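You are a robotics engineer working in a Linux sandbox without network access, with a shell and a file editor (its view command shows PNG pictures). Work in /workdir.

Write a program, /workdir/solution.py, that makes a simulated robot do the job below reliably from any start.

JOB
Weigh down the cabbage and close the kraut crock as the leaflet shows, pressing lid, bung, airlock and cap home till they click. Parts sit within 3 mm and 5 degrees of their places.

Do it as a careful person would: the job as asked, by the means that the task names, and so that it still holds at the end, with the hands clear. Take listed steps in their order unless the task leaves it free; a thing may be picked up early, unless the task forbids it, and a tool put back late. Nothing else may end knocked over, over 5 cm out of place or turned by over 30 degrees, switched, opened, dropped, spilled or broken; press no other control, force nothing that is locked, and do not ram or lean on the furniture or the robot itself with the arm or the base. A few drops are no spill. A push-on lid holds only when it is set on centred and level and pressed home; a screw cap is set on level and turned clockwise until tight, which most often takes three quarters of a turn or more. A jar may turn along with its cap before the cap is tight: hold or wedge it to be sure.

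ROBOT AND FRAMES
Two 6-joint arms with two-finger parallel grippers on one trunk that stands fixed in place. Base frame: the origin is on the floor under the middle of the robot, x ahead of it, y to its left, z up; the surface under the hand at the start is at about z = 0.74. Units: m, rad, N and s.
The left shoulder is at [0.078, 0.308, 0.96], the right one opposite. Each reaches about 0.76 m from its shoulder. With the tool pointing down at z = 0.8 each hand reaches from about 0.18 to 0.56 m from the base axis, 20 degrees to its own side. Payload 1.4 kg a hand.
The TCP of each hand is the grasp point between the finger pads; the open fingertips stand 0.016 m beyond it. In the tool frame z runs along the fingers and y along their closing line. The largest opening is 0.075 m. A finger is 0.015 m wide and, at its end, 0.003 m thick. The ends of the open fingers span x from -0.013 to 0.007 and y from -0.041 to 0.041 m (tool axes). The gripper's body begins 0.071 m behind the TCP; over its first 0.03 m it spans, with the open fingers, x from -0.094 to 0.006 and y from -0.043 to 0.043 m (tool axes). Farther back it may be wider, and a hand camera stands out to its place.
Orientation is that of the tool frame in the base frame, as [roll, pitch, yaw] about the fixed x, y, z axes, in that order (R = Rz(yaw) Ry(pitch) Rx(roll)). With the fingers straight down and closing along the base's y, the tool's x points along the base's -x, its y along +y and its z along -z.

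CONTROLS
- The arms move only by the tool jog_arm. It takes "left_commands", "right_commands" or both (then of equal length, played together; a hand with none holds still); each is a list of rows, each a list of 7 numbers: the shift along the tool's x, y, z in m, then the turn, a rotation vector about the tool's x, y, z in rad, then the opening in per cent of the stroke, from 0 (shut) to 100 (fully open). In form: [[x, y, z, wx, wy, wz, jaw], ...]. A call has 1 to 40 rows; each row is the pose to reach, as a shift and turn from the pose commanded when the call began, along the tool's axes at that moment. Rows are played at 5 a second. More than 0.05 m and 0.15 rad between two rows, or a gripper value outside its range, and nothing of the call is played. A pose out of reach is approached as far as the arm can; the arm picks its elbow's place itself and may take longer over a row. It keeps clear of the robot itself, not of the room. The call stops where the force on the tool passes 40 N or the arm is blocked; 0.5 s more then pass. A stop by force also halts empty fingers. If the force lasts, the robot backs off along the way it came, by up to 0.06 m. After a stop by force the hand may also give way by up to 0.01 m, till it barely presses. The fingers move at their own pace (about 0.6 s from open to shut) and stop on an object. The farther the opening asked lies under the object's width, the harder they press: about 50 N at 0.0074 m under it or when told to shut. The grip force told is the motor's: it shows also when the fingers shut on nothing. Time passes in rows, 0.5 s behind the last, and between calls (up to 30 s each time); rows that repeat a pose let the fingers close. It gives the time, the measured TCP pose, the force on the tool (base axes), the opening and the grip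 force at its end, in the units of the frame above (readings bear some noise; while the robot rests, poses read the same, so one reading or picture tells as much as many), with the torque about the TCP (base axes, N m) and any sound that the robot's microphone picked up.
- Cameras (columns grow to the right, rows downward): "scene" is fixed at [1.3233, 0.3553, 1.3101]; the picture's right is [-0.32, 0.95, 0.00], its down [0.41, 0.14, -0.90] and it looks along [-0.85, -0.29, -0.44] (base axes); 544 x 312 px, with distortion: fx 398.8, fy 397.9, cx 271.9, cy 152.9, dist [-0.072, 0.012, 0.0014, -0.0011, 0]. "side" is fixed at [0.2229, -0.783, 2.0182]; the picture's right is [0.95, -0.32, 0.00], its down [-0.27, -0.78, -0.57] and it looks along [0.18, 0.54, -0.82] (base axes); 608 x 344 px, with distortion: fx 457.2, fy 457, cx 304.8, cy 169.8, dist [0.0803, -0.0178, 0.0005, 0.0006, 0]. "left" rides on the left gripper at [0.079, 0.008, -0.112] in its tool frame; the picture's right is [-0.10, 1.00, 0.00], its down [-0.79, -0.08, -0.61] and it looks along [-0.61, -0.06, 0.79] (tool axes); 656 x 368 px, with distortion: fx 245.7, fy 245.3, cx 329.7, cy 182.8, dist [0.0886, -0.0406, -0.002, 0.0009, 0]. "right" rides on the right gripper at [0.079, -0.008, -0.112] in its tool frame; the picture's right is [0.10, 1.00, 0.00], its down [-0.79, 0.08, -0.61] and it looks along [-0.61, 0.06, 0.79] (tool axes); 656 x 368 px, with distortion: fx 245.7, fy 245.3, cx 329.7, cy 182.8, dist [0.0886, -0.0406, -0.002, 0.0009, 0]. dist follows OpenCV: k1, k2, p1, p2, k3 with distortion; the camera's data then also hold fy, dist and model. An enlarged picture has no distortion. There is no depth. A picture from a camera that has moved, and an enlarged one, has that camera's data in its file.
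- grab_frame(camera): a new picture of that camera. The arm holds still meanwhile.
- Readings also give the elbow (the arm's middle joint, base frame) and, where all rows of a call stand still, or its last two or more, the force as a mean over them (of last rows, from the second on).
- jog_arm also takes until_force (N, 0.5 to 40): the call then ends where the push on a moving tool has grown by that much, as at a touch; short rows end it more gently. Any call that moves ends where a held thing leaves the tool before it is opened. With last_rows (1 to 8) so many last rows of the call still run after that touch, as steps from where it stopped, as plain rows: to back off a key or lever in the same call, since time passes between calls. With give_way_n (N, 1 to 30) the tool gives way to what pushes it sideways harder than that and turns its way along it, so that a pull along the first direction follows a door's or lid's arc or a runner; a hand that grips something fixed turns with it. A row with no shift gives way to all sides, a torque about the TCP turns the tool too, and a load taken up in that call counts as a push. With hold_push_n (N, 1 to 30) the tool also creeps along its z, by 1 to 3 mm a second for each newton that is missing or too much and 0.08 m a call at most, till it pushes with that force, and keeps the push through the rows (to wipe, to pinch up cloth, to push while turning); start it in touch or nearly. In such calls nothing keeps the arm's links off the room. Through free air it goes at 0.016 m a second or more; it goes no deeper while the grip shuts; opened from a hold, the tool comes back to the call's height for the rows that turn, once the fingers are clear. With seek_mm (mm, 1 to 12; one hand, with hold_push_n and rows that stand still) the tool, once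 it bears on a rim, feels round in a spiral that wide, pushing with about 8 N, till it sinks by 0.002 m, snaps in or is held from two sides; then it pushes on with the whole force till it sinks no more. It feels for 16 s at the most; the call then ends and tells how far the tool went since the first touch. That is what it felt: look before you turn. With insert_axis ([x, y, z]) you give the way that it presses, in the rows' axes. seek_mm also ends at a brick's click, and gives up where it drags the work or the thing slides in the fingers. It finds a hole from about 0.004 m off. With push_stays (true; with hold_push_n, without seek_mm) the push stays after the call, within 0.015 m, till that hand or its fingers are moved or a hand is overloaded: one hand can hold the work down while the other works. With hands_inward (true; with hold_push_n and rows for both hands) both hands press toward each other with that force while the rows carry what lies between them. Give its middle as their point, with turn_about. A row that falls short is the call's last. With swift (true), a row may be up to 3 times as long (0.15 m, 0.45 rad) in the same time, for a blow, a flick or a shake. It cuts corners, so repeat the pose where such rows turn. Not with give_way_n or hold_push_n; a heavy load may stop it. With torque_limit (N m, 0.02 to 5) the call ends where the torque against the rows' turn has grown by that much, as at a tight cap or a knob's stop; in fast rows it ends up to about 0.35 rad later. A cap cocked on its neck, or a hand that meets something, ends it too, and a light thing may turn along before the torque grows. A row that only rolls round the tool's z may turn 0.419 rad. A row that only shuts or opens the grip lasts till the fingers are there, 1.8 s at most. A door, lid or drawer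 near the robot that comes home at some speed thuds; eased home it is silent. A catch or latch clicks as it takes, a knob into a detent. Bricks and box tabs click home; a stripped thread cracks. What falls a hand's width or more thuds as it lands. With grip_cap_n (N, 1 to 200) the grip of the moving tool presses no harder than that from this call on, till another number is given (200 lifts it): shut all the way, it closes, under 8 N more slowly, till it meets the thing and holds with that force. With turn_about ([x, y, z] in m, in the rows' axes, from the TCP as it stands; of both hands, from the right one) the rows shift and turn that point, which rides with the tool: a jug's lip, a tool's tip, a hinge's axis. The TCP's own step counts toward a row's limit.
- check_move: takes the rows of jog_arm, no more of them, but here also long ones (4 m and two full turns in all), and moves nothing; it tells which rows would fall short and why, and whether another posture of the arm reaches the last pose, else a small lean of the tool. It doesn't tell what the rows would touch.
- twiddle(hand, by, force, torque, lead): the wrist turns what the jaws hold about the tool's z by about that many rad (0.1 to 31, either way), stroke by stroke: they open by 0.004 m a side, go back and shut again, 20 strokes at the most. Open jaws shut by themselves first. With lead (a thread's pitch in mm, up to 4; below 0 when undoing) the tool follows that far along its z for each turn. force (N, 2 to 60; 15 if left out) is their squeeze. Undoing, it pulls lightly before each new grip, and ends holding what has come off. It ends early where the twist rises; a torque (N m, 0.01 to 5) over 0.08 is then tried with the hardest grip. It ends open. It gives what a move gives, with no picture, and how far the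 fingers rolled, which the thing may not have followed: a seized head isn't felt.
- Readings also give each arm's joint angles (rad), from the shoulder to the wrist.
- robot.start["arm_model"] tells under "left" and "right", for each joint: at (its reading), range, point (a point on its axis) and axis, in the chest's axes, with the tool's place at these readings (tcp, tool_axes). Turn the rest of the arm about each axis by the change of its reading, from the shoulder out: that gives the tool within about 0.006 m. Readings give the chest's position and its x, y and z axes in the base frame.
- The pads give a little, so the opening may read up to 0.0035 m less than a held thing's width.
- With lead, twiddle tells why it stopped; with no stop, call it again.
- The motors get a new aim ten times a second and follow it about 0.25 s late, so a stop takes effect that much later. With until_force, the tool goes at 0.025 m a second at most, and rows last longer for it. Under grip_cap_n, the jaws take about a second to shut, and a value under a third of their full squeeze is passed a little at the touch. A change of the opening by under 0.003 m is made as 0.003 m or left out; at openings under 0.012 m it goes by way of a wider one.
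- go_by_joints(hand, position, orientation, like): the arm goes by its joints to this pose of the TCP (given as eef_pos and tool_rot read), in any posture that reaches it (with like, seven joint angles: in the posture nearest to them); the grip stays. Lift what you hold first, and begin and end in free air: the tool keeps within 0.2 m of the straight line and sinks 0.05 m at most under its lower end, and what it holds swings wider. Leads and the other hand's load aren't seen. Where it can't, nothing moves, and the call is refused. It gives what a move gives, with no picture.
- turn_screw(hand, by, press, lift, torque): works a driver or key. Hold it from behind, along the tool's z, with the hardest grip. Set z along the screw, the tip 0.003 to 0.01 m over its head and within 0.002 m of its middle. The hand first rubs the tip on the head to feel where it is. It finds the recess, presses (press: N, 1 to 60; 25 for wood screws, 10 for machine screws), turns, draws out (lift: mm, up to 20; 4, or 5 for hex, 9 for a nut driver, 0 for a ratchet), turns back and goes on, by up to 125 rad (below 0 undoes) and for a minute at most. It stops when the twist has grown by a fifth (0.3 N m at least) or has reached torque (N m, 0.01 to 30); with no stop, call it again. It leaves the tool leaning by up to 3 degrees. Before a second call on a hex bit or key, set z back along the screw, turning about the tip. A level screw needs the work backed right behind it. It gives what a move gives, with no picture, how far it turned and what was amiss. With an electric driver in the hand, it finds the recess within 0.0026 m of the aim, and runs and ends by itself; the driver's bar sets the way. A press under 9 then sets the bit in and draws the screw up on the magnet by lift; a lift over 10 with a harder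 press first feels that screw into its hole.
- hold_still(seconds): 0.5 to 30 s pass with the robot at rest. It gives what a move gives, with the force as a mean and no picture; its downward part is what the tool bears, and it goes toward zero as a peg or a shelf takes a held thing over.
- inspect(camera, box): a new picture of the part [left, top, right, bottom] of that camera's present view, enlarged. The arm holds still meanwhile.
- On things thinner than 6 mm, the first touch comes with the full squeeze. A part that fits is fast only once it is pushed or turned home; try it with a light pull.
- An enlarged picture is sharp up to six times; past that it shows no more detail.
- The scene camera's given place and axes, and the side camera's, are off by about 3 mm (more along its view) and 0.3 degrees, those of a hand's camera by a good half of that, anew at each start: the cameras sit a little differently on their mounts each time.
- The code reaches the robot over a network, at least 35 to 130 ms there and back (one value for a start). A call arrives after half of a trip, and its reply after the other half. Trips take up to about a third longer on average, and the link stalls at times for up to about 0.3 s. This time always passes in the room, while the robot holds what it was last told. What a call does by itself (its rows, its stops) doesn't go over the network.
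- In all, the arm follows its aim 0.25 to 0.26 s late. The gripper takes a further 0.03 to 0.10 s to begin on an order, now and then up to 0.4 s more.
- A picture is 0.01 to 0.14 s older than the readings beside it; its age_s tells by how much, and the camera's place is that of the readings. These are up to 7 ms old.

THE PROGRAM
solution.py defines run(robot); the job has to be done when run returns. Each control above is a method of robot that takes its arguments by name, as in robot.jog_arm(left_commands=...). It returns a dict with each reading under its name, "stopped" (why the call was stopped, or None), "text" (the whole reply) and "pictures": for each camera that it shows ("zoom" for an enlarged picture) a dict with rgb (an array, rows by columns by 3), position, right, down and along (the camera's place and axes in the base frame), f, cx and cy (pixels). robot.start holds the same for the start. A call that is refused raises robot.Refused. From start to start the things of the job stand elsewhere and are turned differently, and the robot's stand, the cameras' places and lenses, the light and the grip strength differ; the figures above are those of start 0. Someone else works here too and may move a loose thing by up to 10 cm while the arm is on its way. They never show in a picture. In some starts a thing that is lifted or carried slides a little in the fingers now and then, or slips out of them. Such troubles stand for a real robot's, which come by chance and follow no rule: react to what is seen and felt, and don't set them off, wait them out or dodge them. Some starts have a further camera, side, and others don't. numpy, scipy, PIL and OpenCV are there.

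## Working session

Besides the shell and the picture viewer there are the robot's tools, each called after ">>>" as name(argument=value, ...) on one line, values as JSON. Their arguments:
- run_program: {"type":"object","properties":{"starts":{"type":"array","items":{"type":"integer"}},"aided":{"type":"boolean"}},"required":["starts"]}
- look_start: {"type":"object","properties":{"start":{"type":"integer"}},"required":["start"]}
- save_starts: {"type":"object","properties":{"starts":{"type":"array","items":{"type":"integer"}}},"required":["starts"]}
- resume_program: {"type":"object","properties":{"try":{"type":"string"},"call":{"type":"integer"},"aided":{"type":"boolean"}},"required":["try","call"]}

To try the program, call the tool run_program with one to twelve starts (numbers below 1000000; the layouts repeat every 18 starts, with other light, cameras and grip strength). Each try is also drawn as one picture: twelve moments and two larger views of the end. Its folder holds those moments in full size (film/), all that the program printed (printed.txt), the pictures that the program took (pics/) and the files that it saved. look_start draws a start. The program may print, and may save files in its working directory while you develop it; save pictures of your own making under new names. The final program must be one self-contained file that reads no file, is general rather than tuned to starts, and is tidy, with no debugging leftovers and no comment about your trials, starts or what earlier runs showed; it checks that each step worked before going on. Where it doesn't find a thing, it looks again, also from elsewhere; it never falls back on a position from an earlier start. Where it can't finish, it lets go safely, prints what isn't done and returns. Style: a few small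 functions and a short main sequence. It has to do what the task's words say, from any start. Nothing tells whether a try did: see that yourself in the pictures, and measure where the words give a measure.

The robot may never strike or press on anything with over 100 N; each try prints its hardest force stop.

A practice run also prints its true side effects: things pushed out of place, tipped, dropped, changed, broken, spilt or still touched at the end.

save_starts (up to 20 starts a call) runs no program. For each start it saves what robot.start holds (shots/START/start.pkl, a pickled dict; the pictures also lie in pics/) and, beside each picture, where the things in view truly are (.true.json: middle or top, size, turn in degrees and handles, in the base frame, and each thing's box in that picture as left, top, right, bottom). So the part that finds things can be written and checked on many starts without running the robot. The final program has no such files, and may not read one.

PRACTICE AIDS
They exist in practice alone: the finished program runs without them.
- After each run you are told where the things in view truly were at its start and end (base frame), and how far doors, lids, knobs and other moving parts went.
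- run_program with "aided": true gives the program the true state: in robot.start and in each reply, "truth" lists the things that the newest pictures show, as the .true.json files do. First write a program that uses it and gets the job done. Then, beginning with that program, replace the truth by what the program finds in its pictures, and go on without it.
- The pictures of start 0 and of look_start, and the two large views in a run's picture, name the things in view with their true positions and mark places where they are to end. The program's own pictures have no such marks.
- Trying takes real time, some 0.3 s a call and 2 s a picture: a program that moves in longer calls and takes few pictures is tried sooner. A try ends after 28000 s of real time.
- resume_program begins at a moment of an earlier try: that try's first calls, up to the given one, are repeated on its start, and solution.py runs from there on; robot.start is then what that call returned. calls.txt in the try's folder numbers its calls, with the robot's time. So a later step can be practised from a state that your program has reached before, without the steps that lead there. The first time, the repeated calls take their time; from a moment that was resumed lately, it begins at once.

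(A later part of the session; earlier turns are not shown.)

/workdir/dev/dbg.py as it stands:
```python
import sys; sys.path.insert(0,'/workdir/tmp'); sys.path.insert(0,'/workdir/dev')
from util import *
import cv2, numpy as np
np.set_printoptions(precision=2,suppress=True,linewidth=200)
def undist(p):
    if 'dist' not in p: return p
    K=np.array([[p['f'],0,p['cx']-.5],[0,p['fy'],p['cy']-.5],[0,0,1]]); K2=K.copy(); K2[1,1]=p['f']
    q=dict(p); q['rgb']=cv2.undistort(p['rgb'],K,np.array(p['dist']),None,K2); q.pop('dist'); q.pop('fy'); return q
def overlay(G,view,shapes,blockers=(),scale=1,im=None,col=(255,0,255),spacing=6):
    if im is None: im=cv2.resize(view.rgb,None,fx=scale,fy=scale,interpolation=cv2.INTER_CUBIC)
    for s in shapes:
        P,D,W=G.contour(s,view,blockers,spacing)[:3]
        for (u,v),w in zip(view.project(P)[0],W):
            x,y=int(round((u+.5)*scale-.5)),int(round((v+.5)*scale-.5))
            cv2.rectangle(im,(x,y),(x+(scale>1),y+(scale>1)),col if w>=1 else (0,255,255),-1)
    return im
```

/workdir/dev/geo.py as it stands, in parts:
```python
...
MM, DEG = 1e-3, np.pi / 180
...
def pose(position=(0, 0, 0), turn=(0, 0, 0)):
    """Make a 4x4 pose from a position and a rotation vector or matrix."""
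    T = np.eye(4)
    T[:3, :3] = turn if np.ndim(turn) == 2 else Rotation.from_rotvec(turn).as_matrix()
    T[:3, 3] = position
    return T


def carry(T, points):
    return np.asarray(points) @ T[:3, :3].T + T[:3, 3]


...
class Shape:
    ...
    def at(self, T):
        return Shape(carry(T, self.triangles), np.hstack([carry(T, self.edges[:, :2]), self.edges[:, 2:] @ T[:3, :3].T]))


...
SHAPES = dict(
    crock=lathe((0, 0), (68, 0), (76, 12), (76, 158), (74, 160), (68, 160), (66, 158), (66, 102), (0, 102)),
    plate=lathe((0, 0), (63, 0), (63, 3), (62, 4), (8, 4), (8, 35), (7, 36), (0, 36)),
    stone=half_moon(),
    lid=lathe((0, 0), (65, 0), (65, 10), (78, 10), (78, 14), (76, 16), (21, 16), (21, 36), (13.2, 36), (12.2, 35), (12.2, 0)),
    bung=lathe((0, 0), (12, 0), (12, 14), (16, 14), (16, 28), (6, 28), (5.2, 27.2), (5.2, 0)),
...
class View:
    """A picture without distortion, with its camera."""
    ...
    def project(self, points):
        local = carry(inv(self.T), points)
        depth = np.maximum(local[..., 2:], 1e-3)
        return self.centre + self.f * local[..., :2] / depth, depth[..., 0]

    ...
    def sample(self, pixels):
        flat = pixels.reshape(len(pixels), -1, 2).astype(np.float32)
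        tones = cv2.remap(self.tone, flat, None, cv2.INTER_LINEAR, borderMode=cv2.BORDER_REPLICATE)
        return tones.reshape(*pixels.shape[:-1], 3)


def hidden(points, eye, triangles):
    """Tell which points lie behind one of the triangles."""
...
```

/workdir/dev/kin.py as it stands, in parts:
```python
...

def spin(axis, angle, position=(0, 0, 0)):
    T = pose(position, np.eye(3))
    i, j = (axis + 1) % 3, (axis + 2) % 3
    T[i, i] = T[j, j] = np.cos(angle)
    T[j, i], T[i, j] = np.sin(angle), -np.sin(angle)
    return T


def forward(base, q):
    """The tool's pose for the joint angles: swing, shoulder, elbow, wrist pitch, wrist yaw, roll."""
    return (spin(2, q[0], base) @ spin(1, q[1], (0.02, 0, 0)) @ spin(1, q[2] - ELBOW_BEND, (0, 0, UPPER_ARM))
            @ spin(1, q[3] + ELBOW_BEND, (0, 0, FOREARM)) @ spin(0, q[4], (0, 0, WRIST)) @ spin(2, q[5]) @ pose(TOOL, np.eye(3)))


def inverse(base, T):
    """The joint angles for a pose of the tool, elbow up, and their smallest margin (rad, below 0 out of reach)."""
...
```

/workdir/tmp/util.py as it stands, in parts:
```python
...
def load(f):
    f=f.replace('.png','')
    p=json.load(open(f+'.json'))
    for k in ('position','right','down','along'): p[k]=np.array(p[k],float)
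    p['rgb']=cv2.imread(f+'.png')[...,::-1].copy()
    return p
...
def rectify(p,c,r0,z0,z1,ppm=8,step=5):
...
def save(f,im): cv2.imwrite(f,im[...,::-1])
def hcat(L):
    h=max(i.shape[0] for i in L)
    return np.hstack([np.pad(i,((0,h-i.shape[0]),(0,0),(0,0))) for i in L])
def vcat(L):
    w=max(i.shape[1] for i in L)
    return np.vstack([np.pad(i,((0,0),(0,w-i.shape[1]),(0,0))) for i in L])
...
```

View /workdir/tmp/m.png

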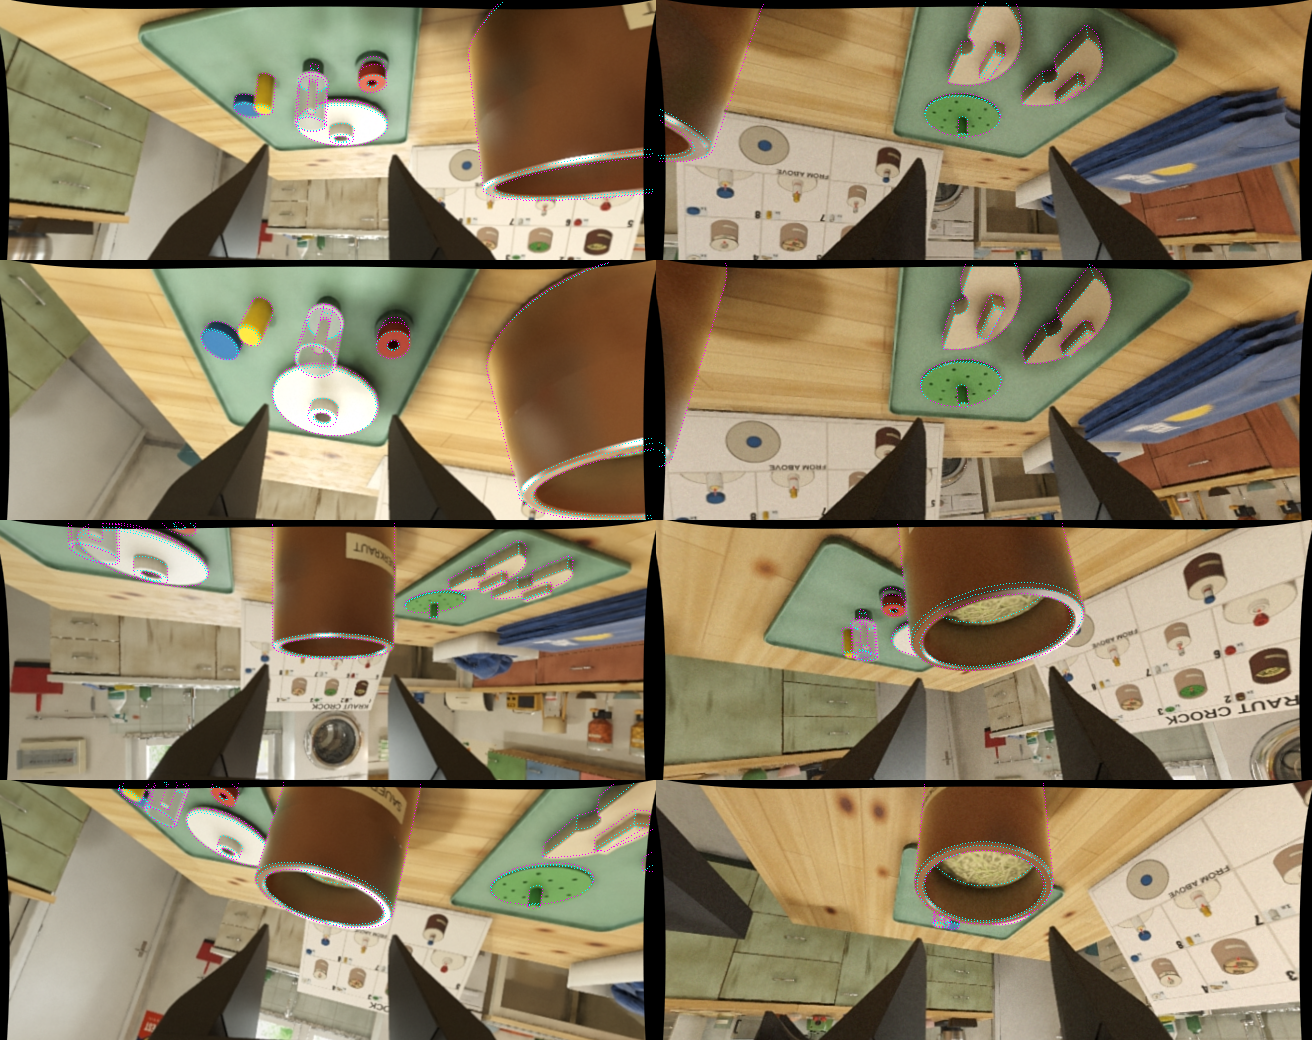

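View /workdir/tmp/m2.png

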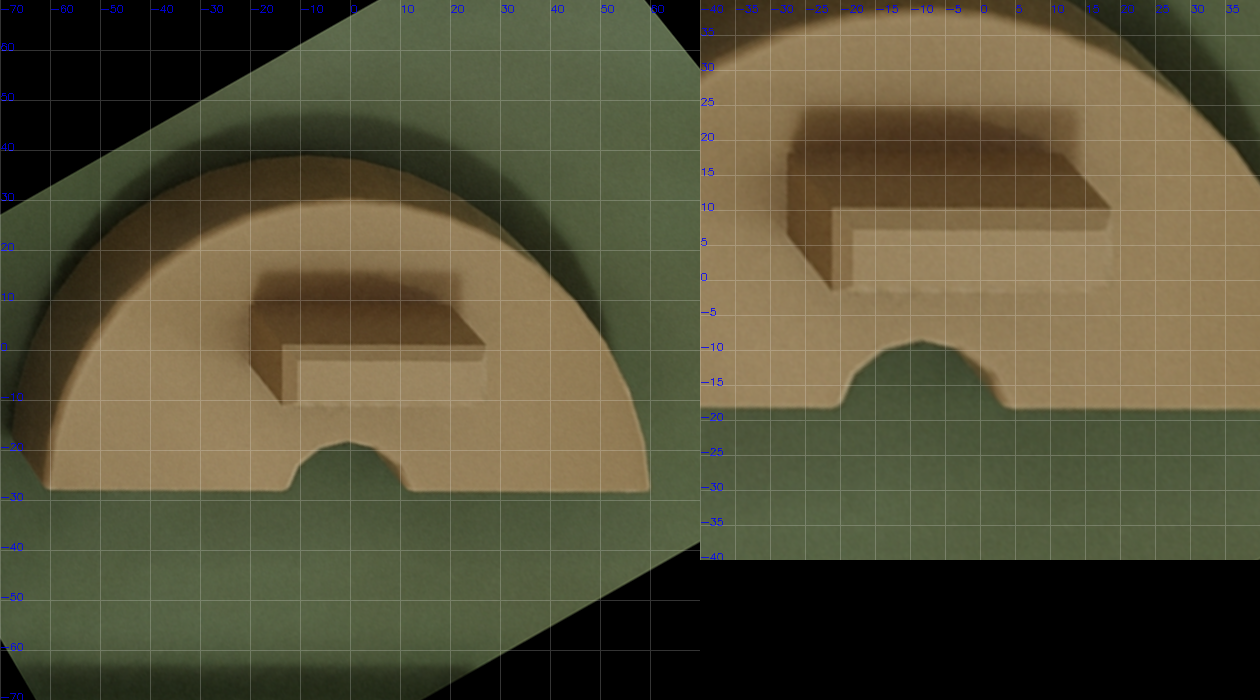

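```bash
cd /workdir; cat runs/008_start1/pics/016_zoom.json; python3 -c "
import sys; sys.path.insert(0,'tmp')
from util import *
d='runs/008_start1/pics/'
c=(0.33,-0.3)
def rect(f,r0,z0,z1,ppm,step):
    p=load(d+f); p['position']=p['position']-[0,0,0.16]
    return rectify(p,c,r0,z0,z1,ppm,step)
a=rect('002_zoom',120,-30,150,3,10); b=rect('006_zoom',120,-30,150,3,10)
e=cv2.resize(load(d+'010_zoom')['rgb'],None,fx=1.1,fy=1.1); f=cv2.resize(load(d+'015_zoom')['rgb'],None,fx=1.1,fy=1.1)
im=vcat([hcat([a,b]),hcat([e,f])])
save('tmp/m.png',(255*(im/255.)**0.7).astype(np.uint8))
"
```

```text
{"position": [0.2514, -0.3066, 1.0134], "right": [-0.0984, 0.9951, 0.0021], "down": [0.7885, 0.0767, 0.6103], "along": [0.6072, 0.0617, -0.7922], "f": 232.8, "cx": 337.1, "cy": 180.3, "age_s": 0.04}
```

View /workdir/tmp/m.png

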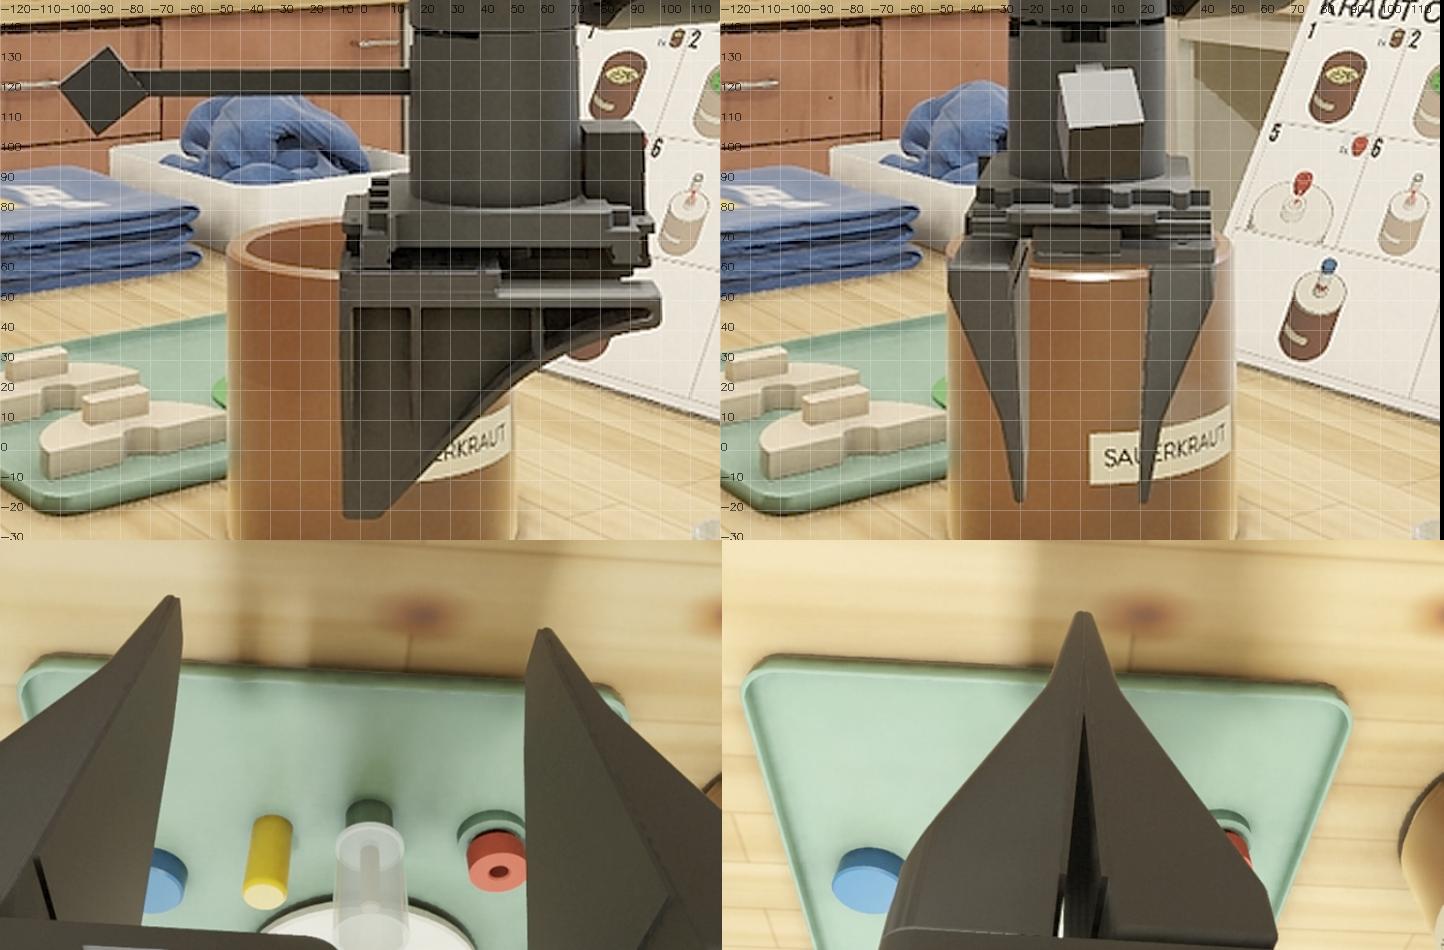

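```bash
cd /workdir; cat > dev/truth.py <<'E'
import json,glob,pickle,numpy as np
from geo import *
NAMES={'kraut crock':'crock','brine plate':'plate','stone weight':'stone','airlock bell':'bell','crock lid':'lid','bung':'bung','airlock cup':'cup','dust cap':'cap'}
def poses(things):
    out={}
    for t in things:
        k=NAMES.get(t['name'])
        if not k: continue
        T=pose([*t['centre'][:2],t['foot_top_z'][0]],[0,0,t['yaw']*DEG])
        if k=='stone':
            T=T@pose([0,-0.031,0])
            if 'stone' in out and abs(out['stone']-T).max()>0.01: k='stone2'
        out[k]=T
    return out
def layout(s):
    return poses([t for f in sorted(glob.glob(f'/workdir/shots/{s%18}/pics/*.true.json')) for t in json.load(open(f))['things']])
def start(s): return pickle.load(open(f'/workdir/shots/{s}/start.pkl','rb'))
E
cat > tmp/t6.py <<'E'
import sys; sys.path.insert(0,'/workdir/dev')
from dbg import *
from geo import *
from truth import *
st={}
for s in range(18):
    P=layout(s); S=start(s); sh={k:SHAPES[k.strip('2')].at(T) for k,T in P.items()}
    allt=np.vstack([x.triangles for x in sh.values()])
    for c in('scene','side'):
        v=View(undist(S['pictures'][c]))
        seen=[NAMES.get(t['name']) for t in json.load(open(f'shots/{s}/pics/000_{c}.true.json'))['things']]
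        for k in sh:
            if k not in seen: continue
            tri=sh[k].triangles; n=np.cross(tri[:,1]-tri[:,0],tri[:,2]-tri[:,0]); a=np.maximum(np.sum(n*(v.T[:3,3]-tri[:,0]),1),0)
            pts=tri[np.random.choice(len(a),100,p=a/a.sum())].mean(1); ok=~hidden(pts,v.T[:3,3],allt)
            if ok.sum()<40: continue
            t=v.sample(v.project(pts[ok])[0][None])[0]
            st.setdefault(k,[]).append(np.r_[np.median(t[:,0]-t[:,1]),np.median(t[:,2]-t[:,1]),np.exp(np.median(t[:,1]))-20])
        for k,p in(('tray',(P['lid'][:3,3]+P['cap'][:3,3])/2*0+carry(P['bung'],[0.17,0.0,0])),('wood',P['crock'][:3,3]*[0.7,0.7,1])):
            t=v.sample(v.project(p)[0][None,None])[0,0]; st.setdefault(k,[]).append([t[0]-t[1],t[2]-t[1],np.exp(t[1])-20])
for k,v in st.items():
    print(k,len(v),*[np.percentile(np.array(v)[:,i],[5,20,50,80,95]) for i in range(3)])
E
python3 tmp/t6.py
cat > tmp/t7.py <<'E'
import sys; sys.path.insert(0,'/workdir/dev')
from kin import *
from truth import *
def aim(h,t): return spin(2,h*DEG)@spin(1,np.pi-t*DEG)
def mint(base,p,offs=(0,)):
    az=np.degrees(np.arctan2(*(p-base)[1::-1]))
    for t in range(0,85,5):
        if any(inverse(base,pose(p)@aim(az+o,t))[1]>0.12 for o in offs): return t
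    return 99
B=dict(L=np.array([0.06,0.3,0.96]),R=np.array([0.06,-0.3,0.96]))
for s in range(18):
    P=layout(s); c=P['crock'][:3,3]; line=f'{s:2d} '
    for a,b in B.items():
        line+=f"| {a} r={np.hypot(*(c-b)[:2]):.3f} place "+' '.join(f'{mint(b,np.r_[c[:2],z]):2d}' for z in(0.88,0.955,0.99,1.03,1.06))
        line+=' pick '+' '.join(f'{k[:2]}{mint(b,P[k][:3,3]+[0,0,0.1]):2d}' for k in(('plate','stone','stone2','lid','cap') if a=='L' else('lid','bung','cap','stone','stone2')))
    print(line)
E
python3 tmp/t7.py
```

```text
crock 36 [0.18 0.26 0.35 0.4  0.43] [-0.51 -0.46 -0.42 -0.37 -0.26] [41.22 46.89 64.71 88.48 99.79]
plate 31 [-0.42 -0.4  -0.33 -0.27 -0.19] [-0.68 -0.62 -0.57 -0.49 -0.42] [107.22 124.38 134.49 160.67 166.9 ]
stone 35 [0.05 0.09 0.11 0.13 0.14] [-0.3  -0.27 -0.24 -0.19 -0.17] [104.48 123.65 148.23 178.01 192.19]
bell 36 [0.01 0.06 0.1  0.14 0.18] [-1.08 -0.94 -0.79 -0.45 -0.17] [ 95.4  118.82 142.48 166.86 194.94]
lid 32 [-0.02  0.    0.02  0.04  0.05] [-0.1  -0.09 -0.06 -0.04 -0.01] [190.67 198.56 214.11 230.56 246.01]
bung 35 [0.06 0.41 0.55 0.63 0.69] [-0.33 -0.27 -0.24 -0.2  -0.15] [ 53.93  62.15  71.22  91.19 101.02]
cup 36 [-0.05 -0.01  0.    0.02  0.04] [-0.17 -0.14 -0.1  -0.05 -0.01] [118.35 136.25 154.23 175.73 222.06]
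cap 34 [-0.44 -0.42 -0.33 -0.26 -0.08] [-0.05  0.14  0.2   0.26  0.3 ] [ 94.37 104.3  121.03 148.11 156.14]
tray 36 [-0.18 -0.14 -0.1  -0.03  0.08] [-0.53 -0.29 -0.21 -0.15 -0.12] [103.63 138.2  148.32 166.67 184.85]
wood 36 [0.08 0.14 0.17 0.24 0.28] [-0.51 -0.47 -0.38 -0.31 -0.11] [ 44.36 116.12 140.4  164.12 186.34]
 0 | L r=0.572 place 30 35 40 45 45 pick pl25 st 0 st 0 li99 ca99| R r=0.584 place 30 35 40 45 50 pick li20 bu 0 ca 0 st75 st45
 1 | L r=0.568 place 25 35 40 40 45 pick pl25 st 0 st 0 li99 ca99| R r=0.533 place 20 25 30 35 40 pick li35 bu 5 ca15 st55 st35
 2 | L r=0.567 place 25 35 35 40 45 pick pl35 st 0 st 0 li99 ca99| R r=0.593 place 35 40 45 45 50 pick li35 bu10 ca15 st99 st65
 3 | L r=0.555 place 25 30 35 40 45 pick pl35 st 0 st 0 li99 ca99| R r=0.578 place 30 35 40 45 50 pick li35 bu 5 ca15 st99 st55
 4 | L r=0.590 place 30 40 40 45 50 pick pl30 st 0 st 0 li99 ca99| R r=0.576 place 30 35 40 45 50 pick li35 bu 5 ca15 st70 st45
 5 | L r=0.574 place 30 35 40 45 45 pick pl15 st 0 st 0 li99 ca99| R r=0.562 place 25 30 35 40 45 pick li25 bu 0 ca 5 st55 st30
 6 | L r=0.574 place 30 35 40 45 50 pick pl25 st 0 st 0 li99 ca99| R r=0.584 place 30 35 40 45 50 pick li25 bu 0 ca 5 st75 st45
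 7 | L r=0.313 place  0  0  0 10 15 pick pl 0 st 0 st 0 li20 ca30| R r=0.796 place 99 99 99 99 99 pick li99 bu50 ca60 st99 st99
 8 | L r=0.575 place 30 35 40 45 50 pick pl35 st 0 st 5 li99 ca99| R r=0.544 place 20 30 35 40 40 pick li35 bu 5 ca20 st70 st45
 9 | L r=0.536 place 20 25 30 35 40 pick pl35 st 0 st 0 li99 ca99| R r=0.595 place 35 40 45 50 50 pick li35 bu10 ca15 st99 st65
10 | L r=0.528 place 20 25 30 35 40 pick pl35 st 0 st 0 li99 ca99| R r=0.593 place 35 40 45 45 50 pick li30 bu 5 ca15 st99 st65
11 | L r=0.573 place 30 35 40 45 45 pick pl35 st 0 st 0 li99 ca99| R r=0.649 place 45 50 55 60 65 pick li35 bu10 ca15 st99 st65
12 | L r=0.571 place 30 35 40 45 45 pick pl35 st 0 st 0 li99 ca99| R r=0.534 place 20 25 30 35 40 pick li35 bu 5 ca15 st99 st55
13 | L r=0.561 place 25 30 35 40 45 pick pl35 st 0 st 0 li99 ca99| R r=0.597 place 35 40 45 50 50 pick li35 bu 5 ca15 st99 st55
14 | L r=0.598 place 35 40 45 50 50 pick pl35 st 0 st 0 li99 ca99| R r=0.656 place 45 55 55 60 65 pick li35 bu10 ca15 st99 st65
15 | L r=0.546 place 20 30 35 40 40 pick pl35 st 0 st 0 li99 ca99| R r=0.631 place 40 45 50 55 60 pick li35 bu10 ca15 st99 st65
16 | L r=0.560 place 25 30 35 40 45 pick pl35 st 0 st 0 li99 ca99| R r=0.609 place 35 40 45 50 55 pick li35 bu 5 ca15 st99 st55
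17 | L r=0.609 place 35 45 45 50 55 pick pl30 st 0 st 0 li99 ca99| R r=0.551 place 25 30 35 40 45 pick li25 bu 0 ca15 st50 st30
```

```bash
cd /workdir; cat > dev/geo.py <<'E'
import cv2
import numpy as np
from numpy.linalg import inv, norm
from scipy.optimize import least_squares
from scipy.spatial.transform import Rotation

MM, DEG = 1e-3, np.pi / 180
UP = np.array([0.0, 0.0, 1.0])
TABLE, TRAY = 0.74, 0.744


# ---------------------------------------------------------------- poses

def pose(position=(0, 0, 0), turn=np.eye(3)):
    """Make a 4x4 pose from a position and a rotation matrix or vector."""
    T = np.eye(4)
    T[:3, :3] = turn if np.ndim(turn) == 2 else Rotation.from_rotvec(turn).as_matrix()
    T[:3, 3] = position
    return T


def spin(axis, angle, position=(0, 0, 0)):
    """Make a pose that is turned about the x, y or z axis (0, 1, 2)."""
    T = pose(position)
    i, j = (axis + 1) % 3, (axis + 2) % 3
    T[i, i] = T[j, j] = np.cos(angle)
    T[j, i], T[i, j] = np.sin(angle), -np.sin(angle)
    return T


def carry(T, points):
    return np.asarray(points) @ T[:3, :3].T + T[:3, 3]


def raised(T, height):
    return pose(height * UP) @ T


def turn_of(T):
    return Rotation.from_matrix(T[:3, :3]).as_rotvec()


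def bearing(v):
    return np.arctan2(v[1], v[0])


def lean(T):
    return np.arccos(min(T[2, 2], 1))


def apart(A, B):
    """The level distance between two poses."""
    return norm((A - B)[:2, 3])


def unit(v):
    return v / (norm(v, axis=-1, keepdims=True) + 1e-12)


# ---------------------------------------------------------------- shapes

class Shape:
    """A solid as triangles, and as edges with the normals of the two faces that meet there."""

    def __init__(self, triangles, edges):
        self.triangles, self.edges = triangles, edges

    def __add__(self, other):
        return Shape(np.vstack([self.triangles, other.triangles]), np.vstack([self.edges, other.edges]))

    def at(self, T):
        ends, normals = self.edges[:, :2], self.edges[:, 2:]
        return Shape(carry(T, self.triangles), np.hstack([carry(T, ends), normals @ T[:3, :3].T]))


def loft(rings, clear=False):
    """Skin anticlockwise rings of points (mm), listed from the underside round to the top."""
    a = np.array(rings, float) * MM
    b = np.roll(a, -1, 1)
    normal = unit(np.cross(b[1:] - a[:-1], a[1:] - b[:-1]))
    triangles = np.vstack([np.stack([a[:-1], b[:-1], b[1:]], 2), np.stack([a[:-1], b[1:], a[1:]], 2)])
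    edges = np.vstack([np.stack([a[1:-1], b[1:-1], normal[:-1], normal[1:]], 2),
                       np.stack([a[:-1], a[1:], np.roll(normal, 1, 1), normal], 2)])
    return Shape(triangles.reshape(-1, 3, 3)[:0 if clear else None], edges.reshape(-1, 4, 3))


def arc(radius, first, last, count):
    angle = np.linspace(first, last, count) * DEG
    return radius * np.c_[np.cos(angle), np.sin(angle)]


def box(x0, x1, y0, y1):
    return [(x0, y0), (x1, y0), (x1, y1), (x0, y1)]


def lathe(*profile, clear=False):
    """A round body from (radius, height) pairs in mm."""
    return loft([np.c_[arc(r, 0, 354, 60), np.full(60, z)] for r, z in profile], clear)


def prism(*levels):
    """A body with flat ends from (outline, height) pairs in mm."""
    rings = [np.c_[outline, np.full(len(outline), z)] for outline, z in levels]
    return loft([0 * rings[0] + rings[0].mean(0), *rings, 0 * rings[-1] + rings[-1].mean(0)])


def fingers(gap):
    """Both fingers in the tool's frame."""
    finger = prism((box(-60, 7, 2, 22), -55), (box(-34, 7, 0, 6), -12), (box(-6.5, 7, 0, 2.3), 16))
    other = Shape(finger.triangles[:, ::-1] * [1, -1, 1], finger.edges * [1, -1, 1])
    return finger.at(pose((0, gap / 2, 0))) + other.at(pose((0, -gap / 2, 0)))


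HALF_MOON = np.vstack([arc(61, 1.9, 178.1, 31), arc(12, 170.4, 9.6, 7)]) - [0, 33]
SHAPES = dict(
    crock=lathe((0, 0), (68, 0), (76, 12), (76, 158), (74, 160), (68, 160), (66, 158), (66, 102), (0, 102)),
    plate=lathe((0, 0), (63, 0), (63, 3), (62, 4), (8, 4), (8, 35), (7, 36), (0, 36)),
    stone=prism((HALF_MOON, 0), (HALF_MOON, 18))
    + prism((box(-20, 20, -6, 6), 18), (box(-20, 20, -6, 6), 32), (box(-18, 18, -4, 4), 34)),
    lid=lathe((0, 0), (65, 0), (65, 10), (78, 10), (78, 14), (76, 16), (21, 16), (21, 36), (13.2, 36), (12.2, 35),
              (12.2, 0)),
    bung=lathe((0, 0), (12, 0), (12, 14), (16, 14), (16, 28), (6, 28), (5.2, 27.2), (5.2, 0)),
    cup=lathe((0, 0), (5, 0), (5, 22), (18, 22), (18, 78), (16, 78), (16, 25), (5, 25), clear=True)
    + lathe((0, 25), (5, 25), (5, 62), (0, 62)),
    bell=lathe((0, 0), (11.5, 0), (11.5, 45), (10, 47), (0, 47)),
    cap=lathe((0, 0), (21.5, 0), (21.5, 14.3), (20.3, 15.5), (0, 15.5)))


# ---------------------------------------------------------------- seeing

class View:
    """A picture with its camera's pose, and the things that are known to stand in the way."""

    def __init__(self, picture, blockers=()):
        axes = np.c_[picture['right'], picture['down'], picture['along']]
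        self.T = pose(picture['position'], Rotation.from_matrix(axes).as_matrix())
        self.f, self.centre = picture['f'], np.array([picture['cx'], picture['cy']]) - 0.5
        self.rgb, self.size = picture['rgb'], np.array(picture['rgb'].shape[1::-1])
        self.blockers = list(blockers)
        self.smooth = cv2.GaussianBlur(self.rgb.astype(np.float32), (0, 0), 0.7) + 20
        tone = np.log(self.smooth)
        self.tint = tone[..., ::2] - tone[..., 1:2]
        dy, dx = np.gradient(tone, axis=(0, 1))
        tensor = np.dstack([(dx * dx - dy * dy).sum(2), (2 * dx * dy).sum(2), (dx * dx + dy * dy).sum(2)])
        tensor = cv2.GaussianBlur(tensor, (0, 0), 1.2)
        self.grain = cv2.GaussianBlur(tensor[..., :2] / (tensor[..., 2:] + 0.03 ** 2), (0, 0), 1)

    def project(self, points):
        return self.centre + self.f * carry(inv(self.T), points)[..., :2] / self.depth(points)[..., None]

    def depth(self, points):
        return np.maximum((points - self.T[:3, 3]) @ self.T[:3, 2], MM)

    def normals(self, points, directions):
        return unit(self.project(points + 1e-4 * directions) - self.project(points))[:, ::-1] * [1, -1]

    def shows(self, points, *shapes):
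        """Tell which points lie in the picture and behind neither a blocker nor one of the shapes."""
        pixels = self.project(points)
        seen = np.all((pixels > 2) & (pixels < self.size - 3), -1)
        for shape in (*shapes, *self.blockers):
            seen[seen] = ~hidden(points[seen], self.T[:3, 3], shape.triangles)
        return seen


def sample(image, pixels):
    flat = pixels.reshape(len(pixels), -1, 2).astype(np.float32)
    values = cv2.remap(image, flat, None, cv2.INTER_LINEAR, borderMode=cv2.BORDER_REPLICATE)
    return values.reshape(*pixels.shape[:-1], -1)


def hidden(points, eye, triangles):
    """Tell which points lie behind one of the triangles."""
    a, b, c = (triangles - eye).transpose(1, 0, 2)
    volume = np.sum(a * np.cross(c, b), 1)
    a, b, c, volume = (x[volume > 1e-13] for x in (a, b, c, volume))
    rays = points - eye - 0.7 * MM * unit(points - eye)
    u, v, w = rays @ np.cross(b, a).T, rays @ np.cross(c, b).T, rays @ np.cross(a, c).T
    return np.any((u >= 0) & (v >= 0) & (w >= 0) & (u + v + w > volume), 1)


def contour(shape, view, count=500):
    """Give points, their normals in the picture and weights along the shape's visible edges."""
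    start, end, left, right = shape.edges.transpose(1, 0, 2)
    facing = [np.sum(n * (view.T[:3, 3] - start), 1) > 0 for n in (left, right)]
    outline = facing[0] != facing[1]
    keep = outline | (np.sum(left * right, 1) < 0.85) & (facing[0] | (len(shape.triangles) < len(start) / 2))
    start, step, weight = start[keep], (end - start)[keep], np.where(outline, 1.0, 0.5)[keep]
    ends = [np.clip(view.project(p), -50, view.size + 50) for p in (start, start + step)]
    marks = np.r_[0, np.cumsum(norm(ends[1] - ends[0], axis=1))]
    where = np.interp(np.arange(0.5, marks[-1], max(marks[-1] / count, 2)), marks, np.arange(len(marks)))
    i = where.astype(int)
    points = start[i] + (where - i)[:, None] * step[i]
    seen = view.shows(points, shape)
    return points[seen], view.normals(points[seen], unit(step[i][seen])), weight[i][seen]


def agreement(view, pixels, normals, weights):
    """Score sets of pixels by how well the picture has edges there that run the right way."""
    doubled = np.c_[normals[:, 0] ** 2 - normals[:, 1] ** 2, 2 * normals[:, 0] * normals[:, 1]]
    inside = np.all((pixels > 0) & (pixels < view.size), -1)
    return (np.sum(sample(view.grain, pixels) * doubled, -1) * inside) @ weights / weights.sum()


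def edges_near(view, pixels, normals, reach):
    """Give the offset (px) and the clearness (0 to 1) of the picture's edges along each normal."""
    across, along = np.arange(-reach - 2, reach + 3), np.array([-3, -1, 1, 3])
    colour = sample(view.smooth, pixels[:, None, None] + across[:, None, None] * normals[:, None, None]
                    + along[:, None] * normals[:, None, None, ::-1] * [1, -1])
    colour /= colour.mean((1, 2), keepdims=True)
    slope = norm((colour[:, 2:] - colour[:, :-2]).mean(2), axis=-1)
    strength = np.maximum(slope - norm(colour[:, 1:-1, 3] - colour[:, 1:-1, 0], axis=-1) / 3, 0)
    before, here, after = slope[:, :-2], slope[:, 1:-1], slope[:, 2:]
    peak = (here > before) & (here >= after)
    offset = across[2:-2] + 0.5 * peak * (after - before) / np.maximum(2 * here - before - after, 1e-6)
    return offset, peak * strength[:, 1:-1] ** 2 / (strength[:, 1:-1] ** 2 + 0.05 ** 2)


def refine(shape, T, view, guess, spread):
    """Move the pose till the shape's edges lie on the picture's. Give it, and the share of edges that match.

    The pose is drawn toward the guess by the spread: m along and rad about the base's axes."""
    quality = 0.0
    for width in (7, 5, 3.5, 2.5, 1.7, 1.2):
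        points, normals, weights = contour(shape.at(T), view)
        if len(points) < 15:
            return T, 0.0
        pixels = view.project(points)
        offset, clear = edges_near(view, pixels, normals, int(2.5 * width) + 2)
        slope = np.c_[view.f * normals, -np.sum(normals * (pixels - view.centre), 1)] @ view.T[:3, :3].T
        J = np.c_[slope, np.cross(points - T[:3, 3], slope)] / view.depth(points)[:, None]
        moved, step = np.r_[(T - guess)[:3, 3], turn_of(T @ inv(guess))], np.zeros(6)
        for _ in range(10):
            vote = clear * np.exp(-0.5 * ((offset - (J @ step)[:, None]) / width) ** 2)
            total = vote.sum(1) + 1e-9
            w = weights * total / (total + 0.3) / (8 * width ** 2)
            step = np.linalg.solve(J.T @ (w[:, None] * J) + np.diag(spread ** -2),
                                   J.T @ (w * (vote * offset).sum(1) / total) - moved / spread ** 2)
        T = pose(T[:3, 3] + step[:3], pose(turn=step[3:])[:3, :3] @ T[:3, :3])
        quality = np.average(vote.max(1), weights=weights)
    return T, quality


def spread(level, height, tilt, yaw=None):
    """How far a pose may lie from its guess, given in mm and degrees."""
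    return np.array([level * MM, level * MM, height * MM, tilt * DEG, tilt * DEG, (yaw or tilt) * DEG])


def measure(shape, guess, view, spread, reach):
    """Slide the shape over the picture by up to reach (m) and refine the likeliest places. Give the best."""
    points, normals, weights = contour(shape.at(guess), view, 250)
    if len(points) < 15:
        return guess, 0.0
    scale = view.f / np.median(view.depth(points))
    steps = np.linspace(-reach, reach, min(int(reach * scale / 1.5) + 2, 70))
    shifts = np.dstack(np.meshgrid(steps, steps)).reshape(-1, 2)
    score = agreement(view, view.project(points) + scale * shifts[:, None], normals, weights)
    fits = []
    for _ in range(3):
        best = shifts[np.argmax(score)]
        fits.append(refine(shape, pose(view.T[:3, :2] @ best) @ guess, view, guess, spread))
        score[norm(shifts - best, axis=1) * scale < 7] = -1
    return max(fits, key=lambda fit: fit[1])
E
python3 - <<'E'
s=open('dev/kin.py').read()
a=s.index('def spin'); b=s.index('def forward')
open('dev/kin.py','w').write(s[:a]+s[b:])
s=open('dev/dbg.py').read()
s=s[:s.index('def overlay')]+'''def overlay(G,view,shapes,scale=1,im=None,col=(255,0,255),count=300):
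    if im is None: im=cv2.resize(view.rgb,None,fx=scale,fy=scale,interpolation=cv2.INTER_CUBIC)
    for s in shapes:
        P,D,W=G.contour(s,view,count)
        for (u,v),w in zip(view.project(P),W):
            x,y=int(round((u+.5)*scale-.5)),int(round((v+.5)*scale-.5))
            cv2.rectangle(im,(x,y),(x+(scale>1),y+(scale>1)),col if w>=1 else (0,255,255),-1)
    return im
'''
open('dev/dbg.py','w').write(s)
E
cat > tmp/t8.py <<'E'
import sys; sys.path.insert(0,'/workdir/dev')
from dbg import *
import geo as G
from geo import *
from truth import *
def rd(o,h): return pose(o[h+'_eef_pos'],Rotation.from_euler('xyz',o[h+'_tool_rot']).as_matrix())
R={'left':[],'right':[]}; ims=[]
for s in range(18):
    S=start(s)
    for h in R:
        p=undist(S['pictures'][h]); p['rgb']=cv2.resize(p['rgb'][120:240,200:460],None,fx=2.5,fy=2.5,interpolation=cv2.INTER_CUBIC); p['f']*=2.5; p['cx']=(p['cx']-200)*2.5; p['cy']=(p['cy']-120)*2.5
        v=View(p); v.T=inv(rd(S,h))@v.T
        T,q=measure(fingers(0.075),pose(),v,spread(5,5,0.1),0.006)
        R[h].append([*T[:3,3]*1e3,q])
        if s in(0,12): ims.append(overlay(G,v,[fingers(0.075).at(T)]))
for h in R: print(h,np.mean(R[h],0),np.std(R[h],0)); print(np.array(R[h]).T.round(1))
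save('tmp/m.png',vcat([hcat(ims[:2]),hcat(ims[2:])]))
E
python3 tmp/t8.py
```

```text
left [ 0.22 -0.73 -2.2   0.44] [1.32 0.91 1.64 0.04]
[[ 0.6 -0.6  1.3  1.6  0.2  2.7  1.7  1.1 -0.8 -2.9 -0.9 -1.5 -0.   0.5 -0.1  1.1  1.1 -1.1]
 [ 0.4 -1.3  0.9  1.  -1.2 -1.3  0.5 -1.8 -0.7  0.3 -2.  -0.9 -1.2 -0.9 -1.5 -1.6 -0.5 -1.3]
 [ 0.3 -1.3 -2.9 -2.4 -0.8 -1.8 -4.8 -1.  -0.6  1.1 -5.  -3.3 -4.8 -2.1 -3.1 -2.2 -2.7 -2.3]
 [ 0.4  0.4  0.4  0.4  0.4  0.4  0.4  0.5  0.5  0.4  0.5  0.5  0.4  0.4  0.4  0.5  0.4  0.5]]
right [ 1.68  1.05 -2.94  0.44] [1.05 0.97 1.4  0.03]
[[ 1.2  3.4  0.6  2.6  1.6  1.4  0.2  1.1  2.3  1.9  1.7  0.6  0.4  1.4  3.9  0.5  2.9  2.5]
 [ 0.5  0.4  1.   1.3  2.3  3.   1.   1.3 -0.1 -1.3  0.6  1.3  1.5  2.2  2.   0.3  1.3  0.5]
 [-3.5 -1.4 -2.  -5.  -3.  -3.5 -0.4 -4.1 -1.7 -3.1 -1.5 -2.6 -0.7 -2.2 -5.2 -4.3 -4.7 -4. ]
 [ 0.5  0.4  0.4  0.4  0.5  0.4  0.4  0.4  0.4  0.5  0.5  0.5  0.4  0.4  0.5  0.5  0.4  0.4]]
```

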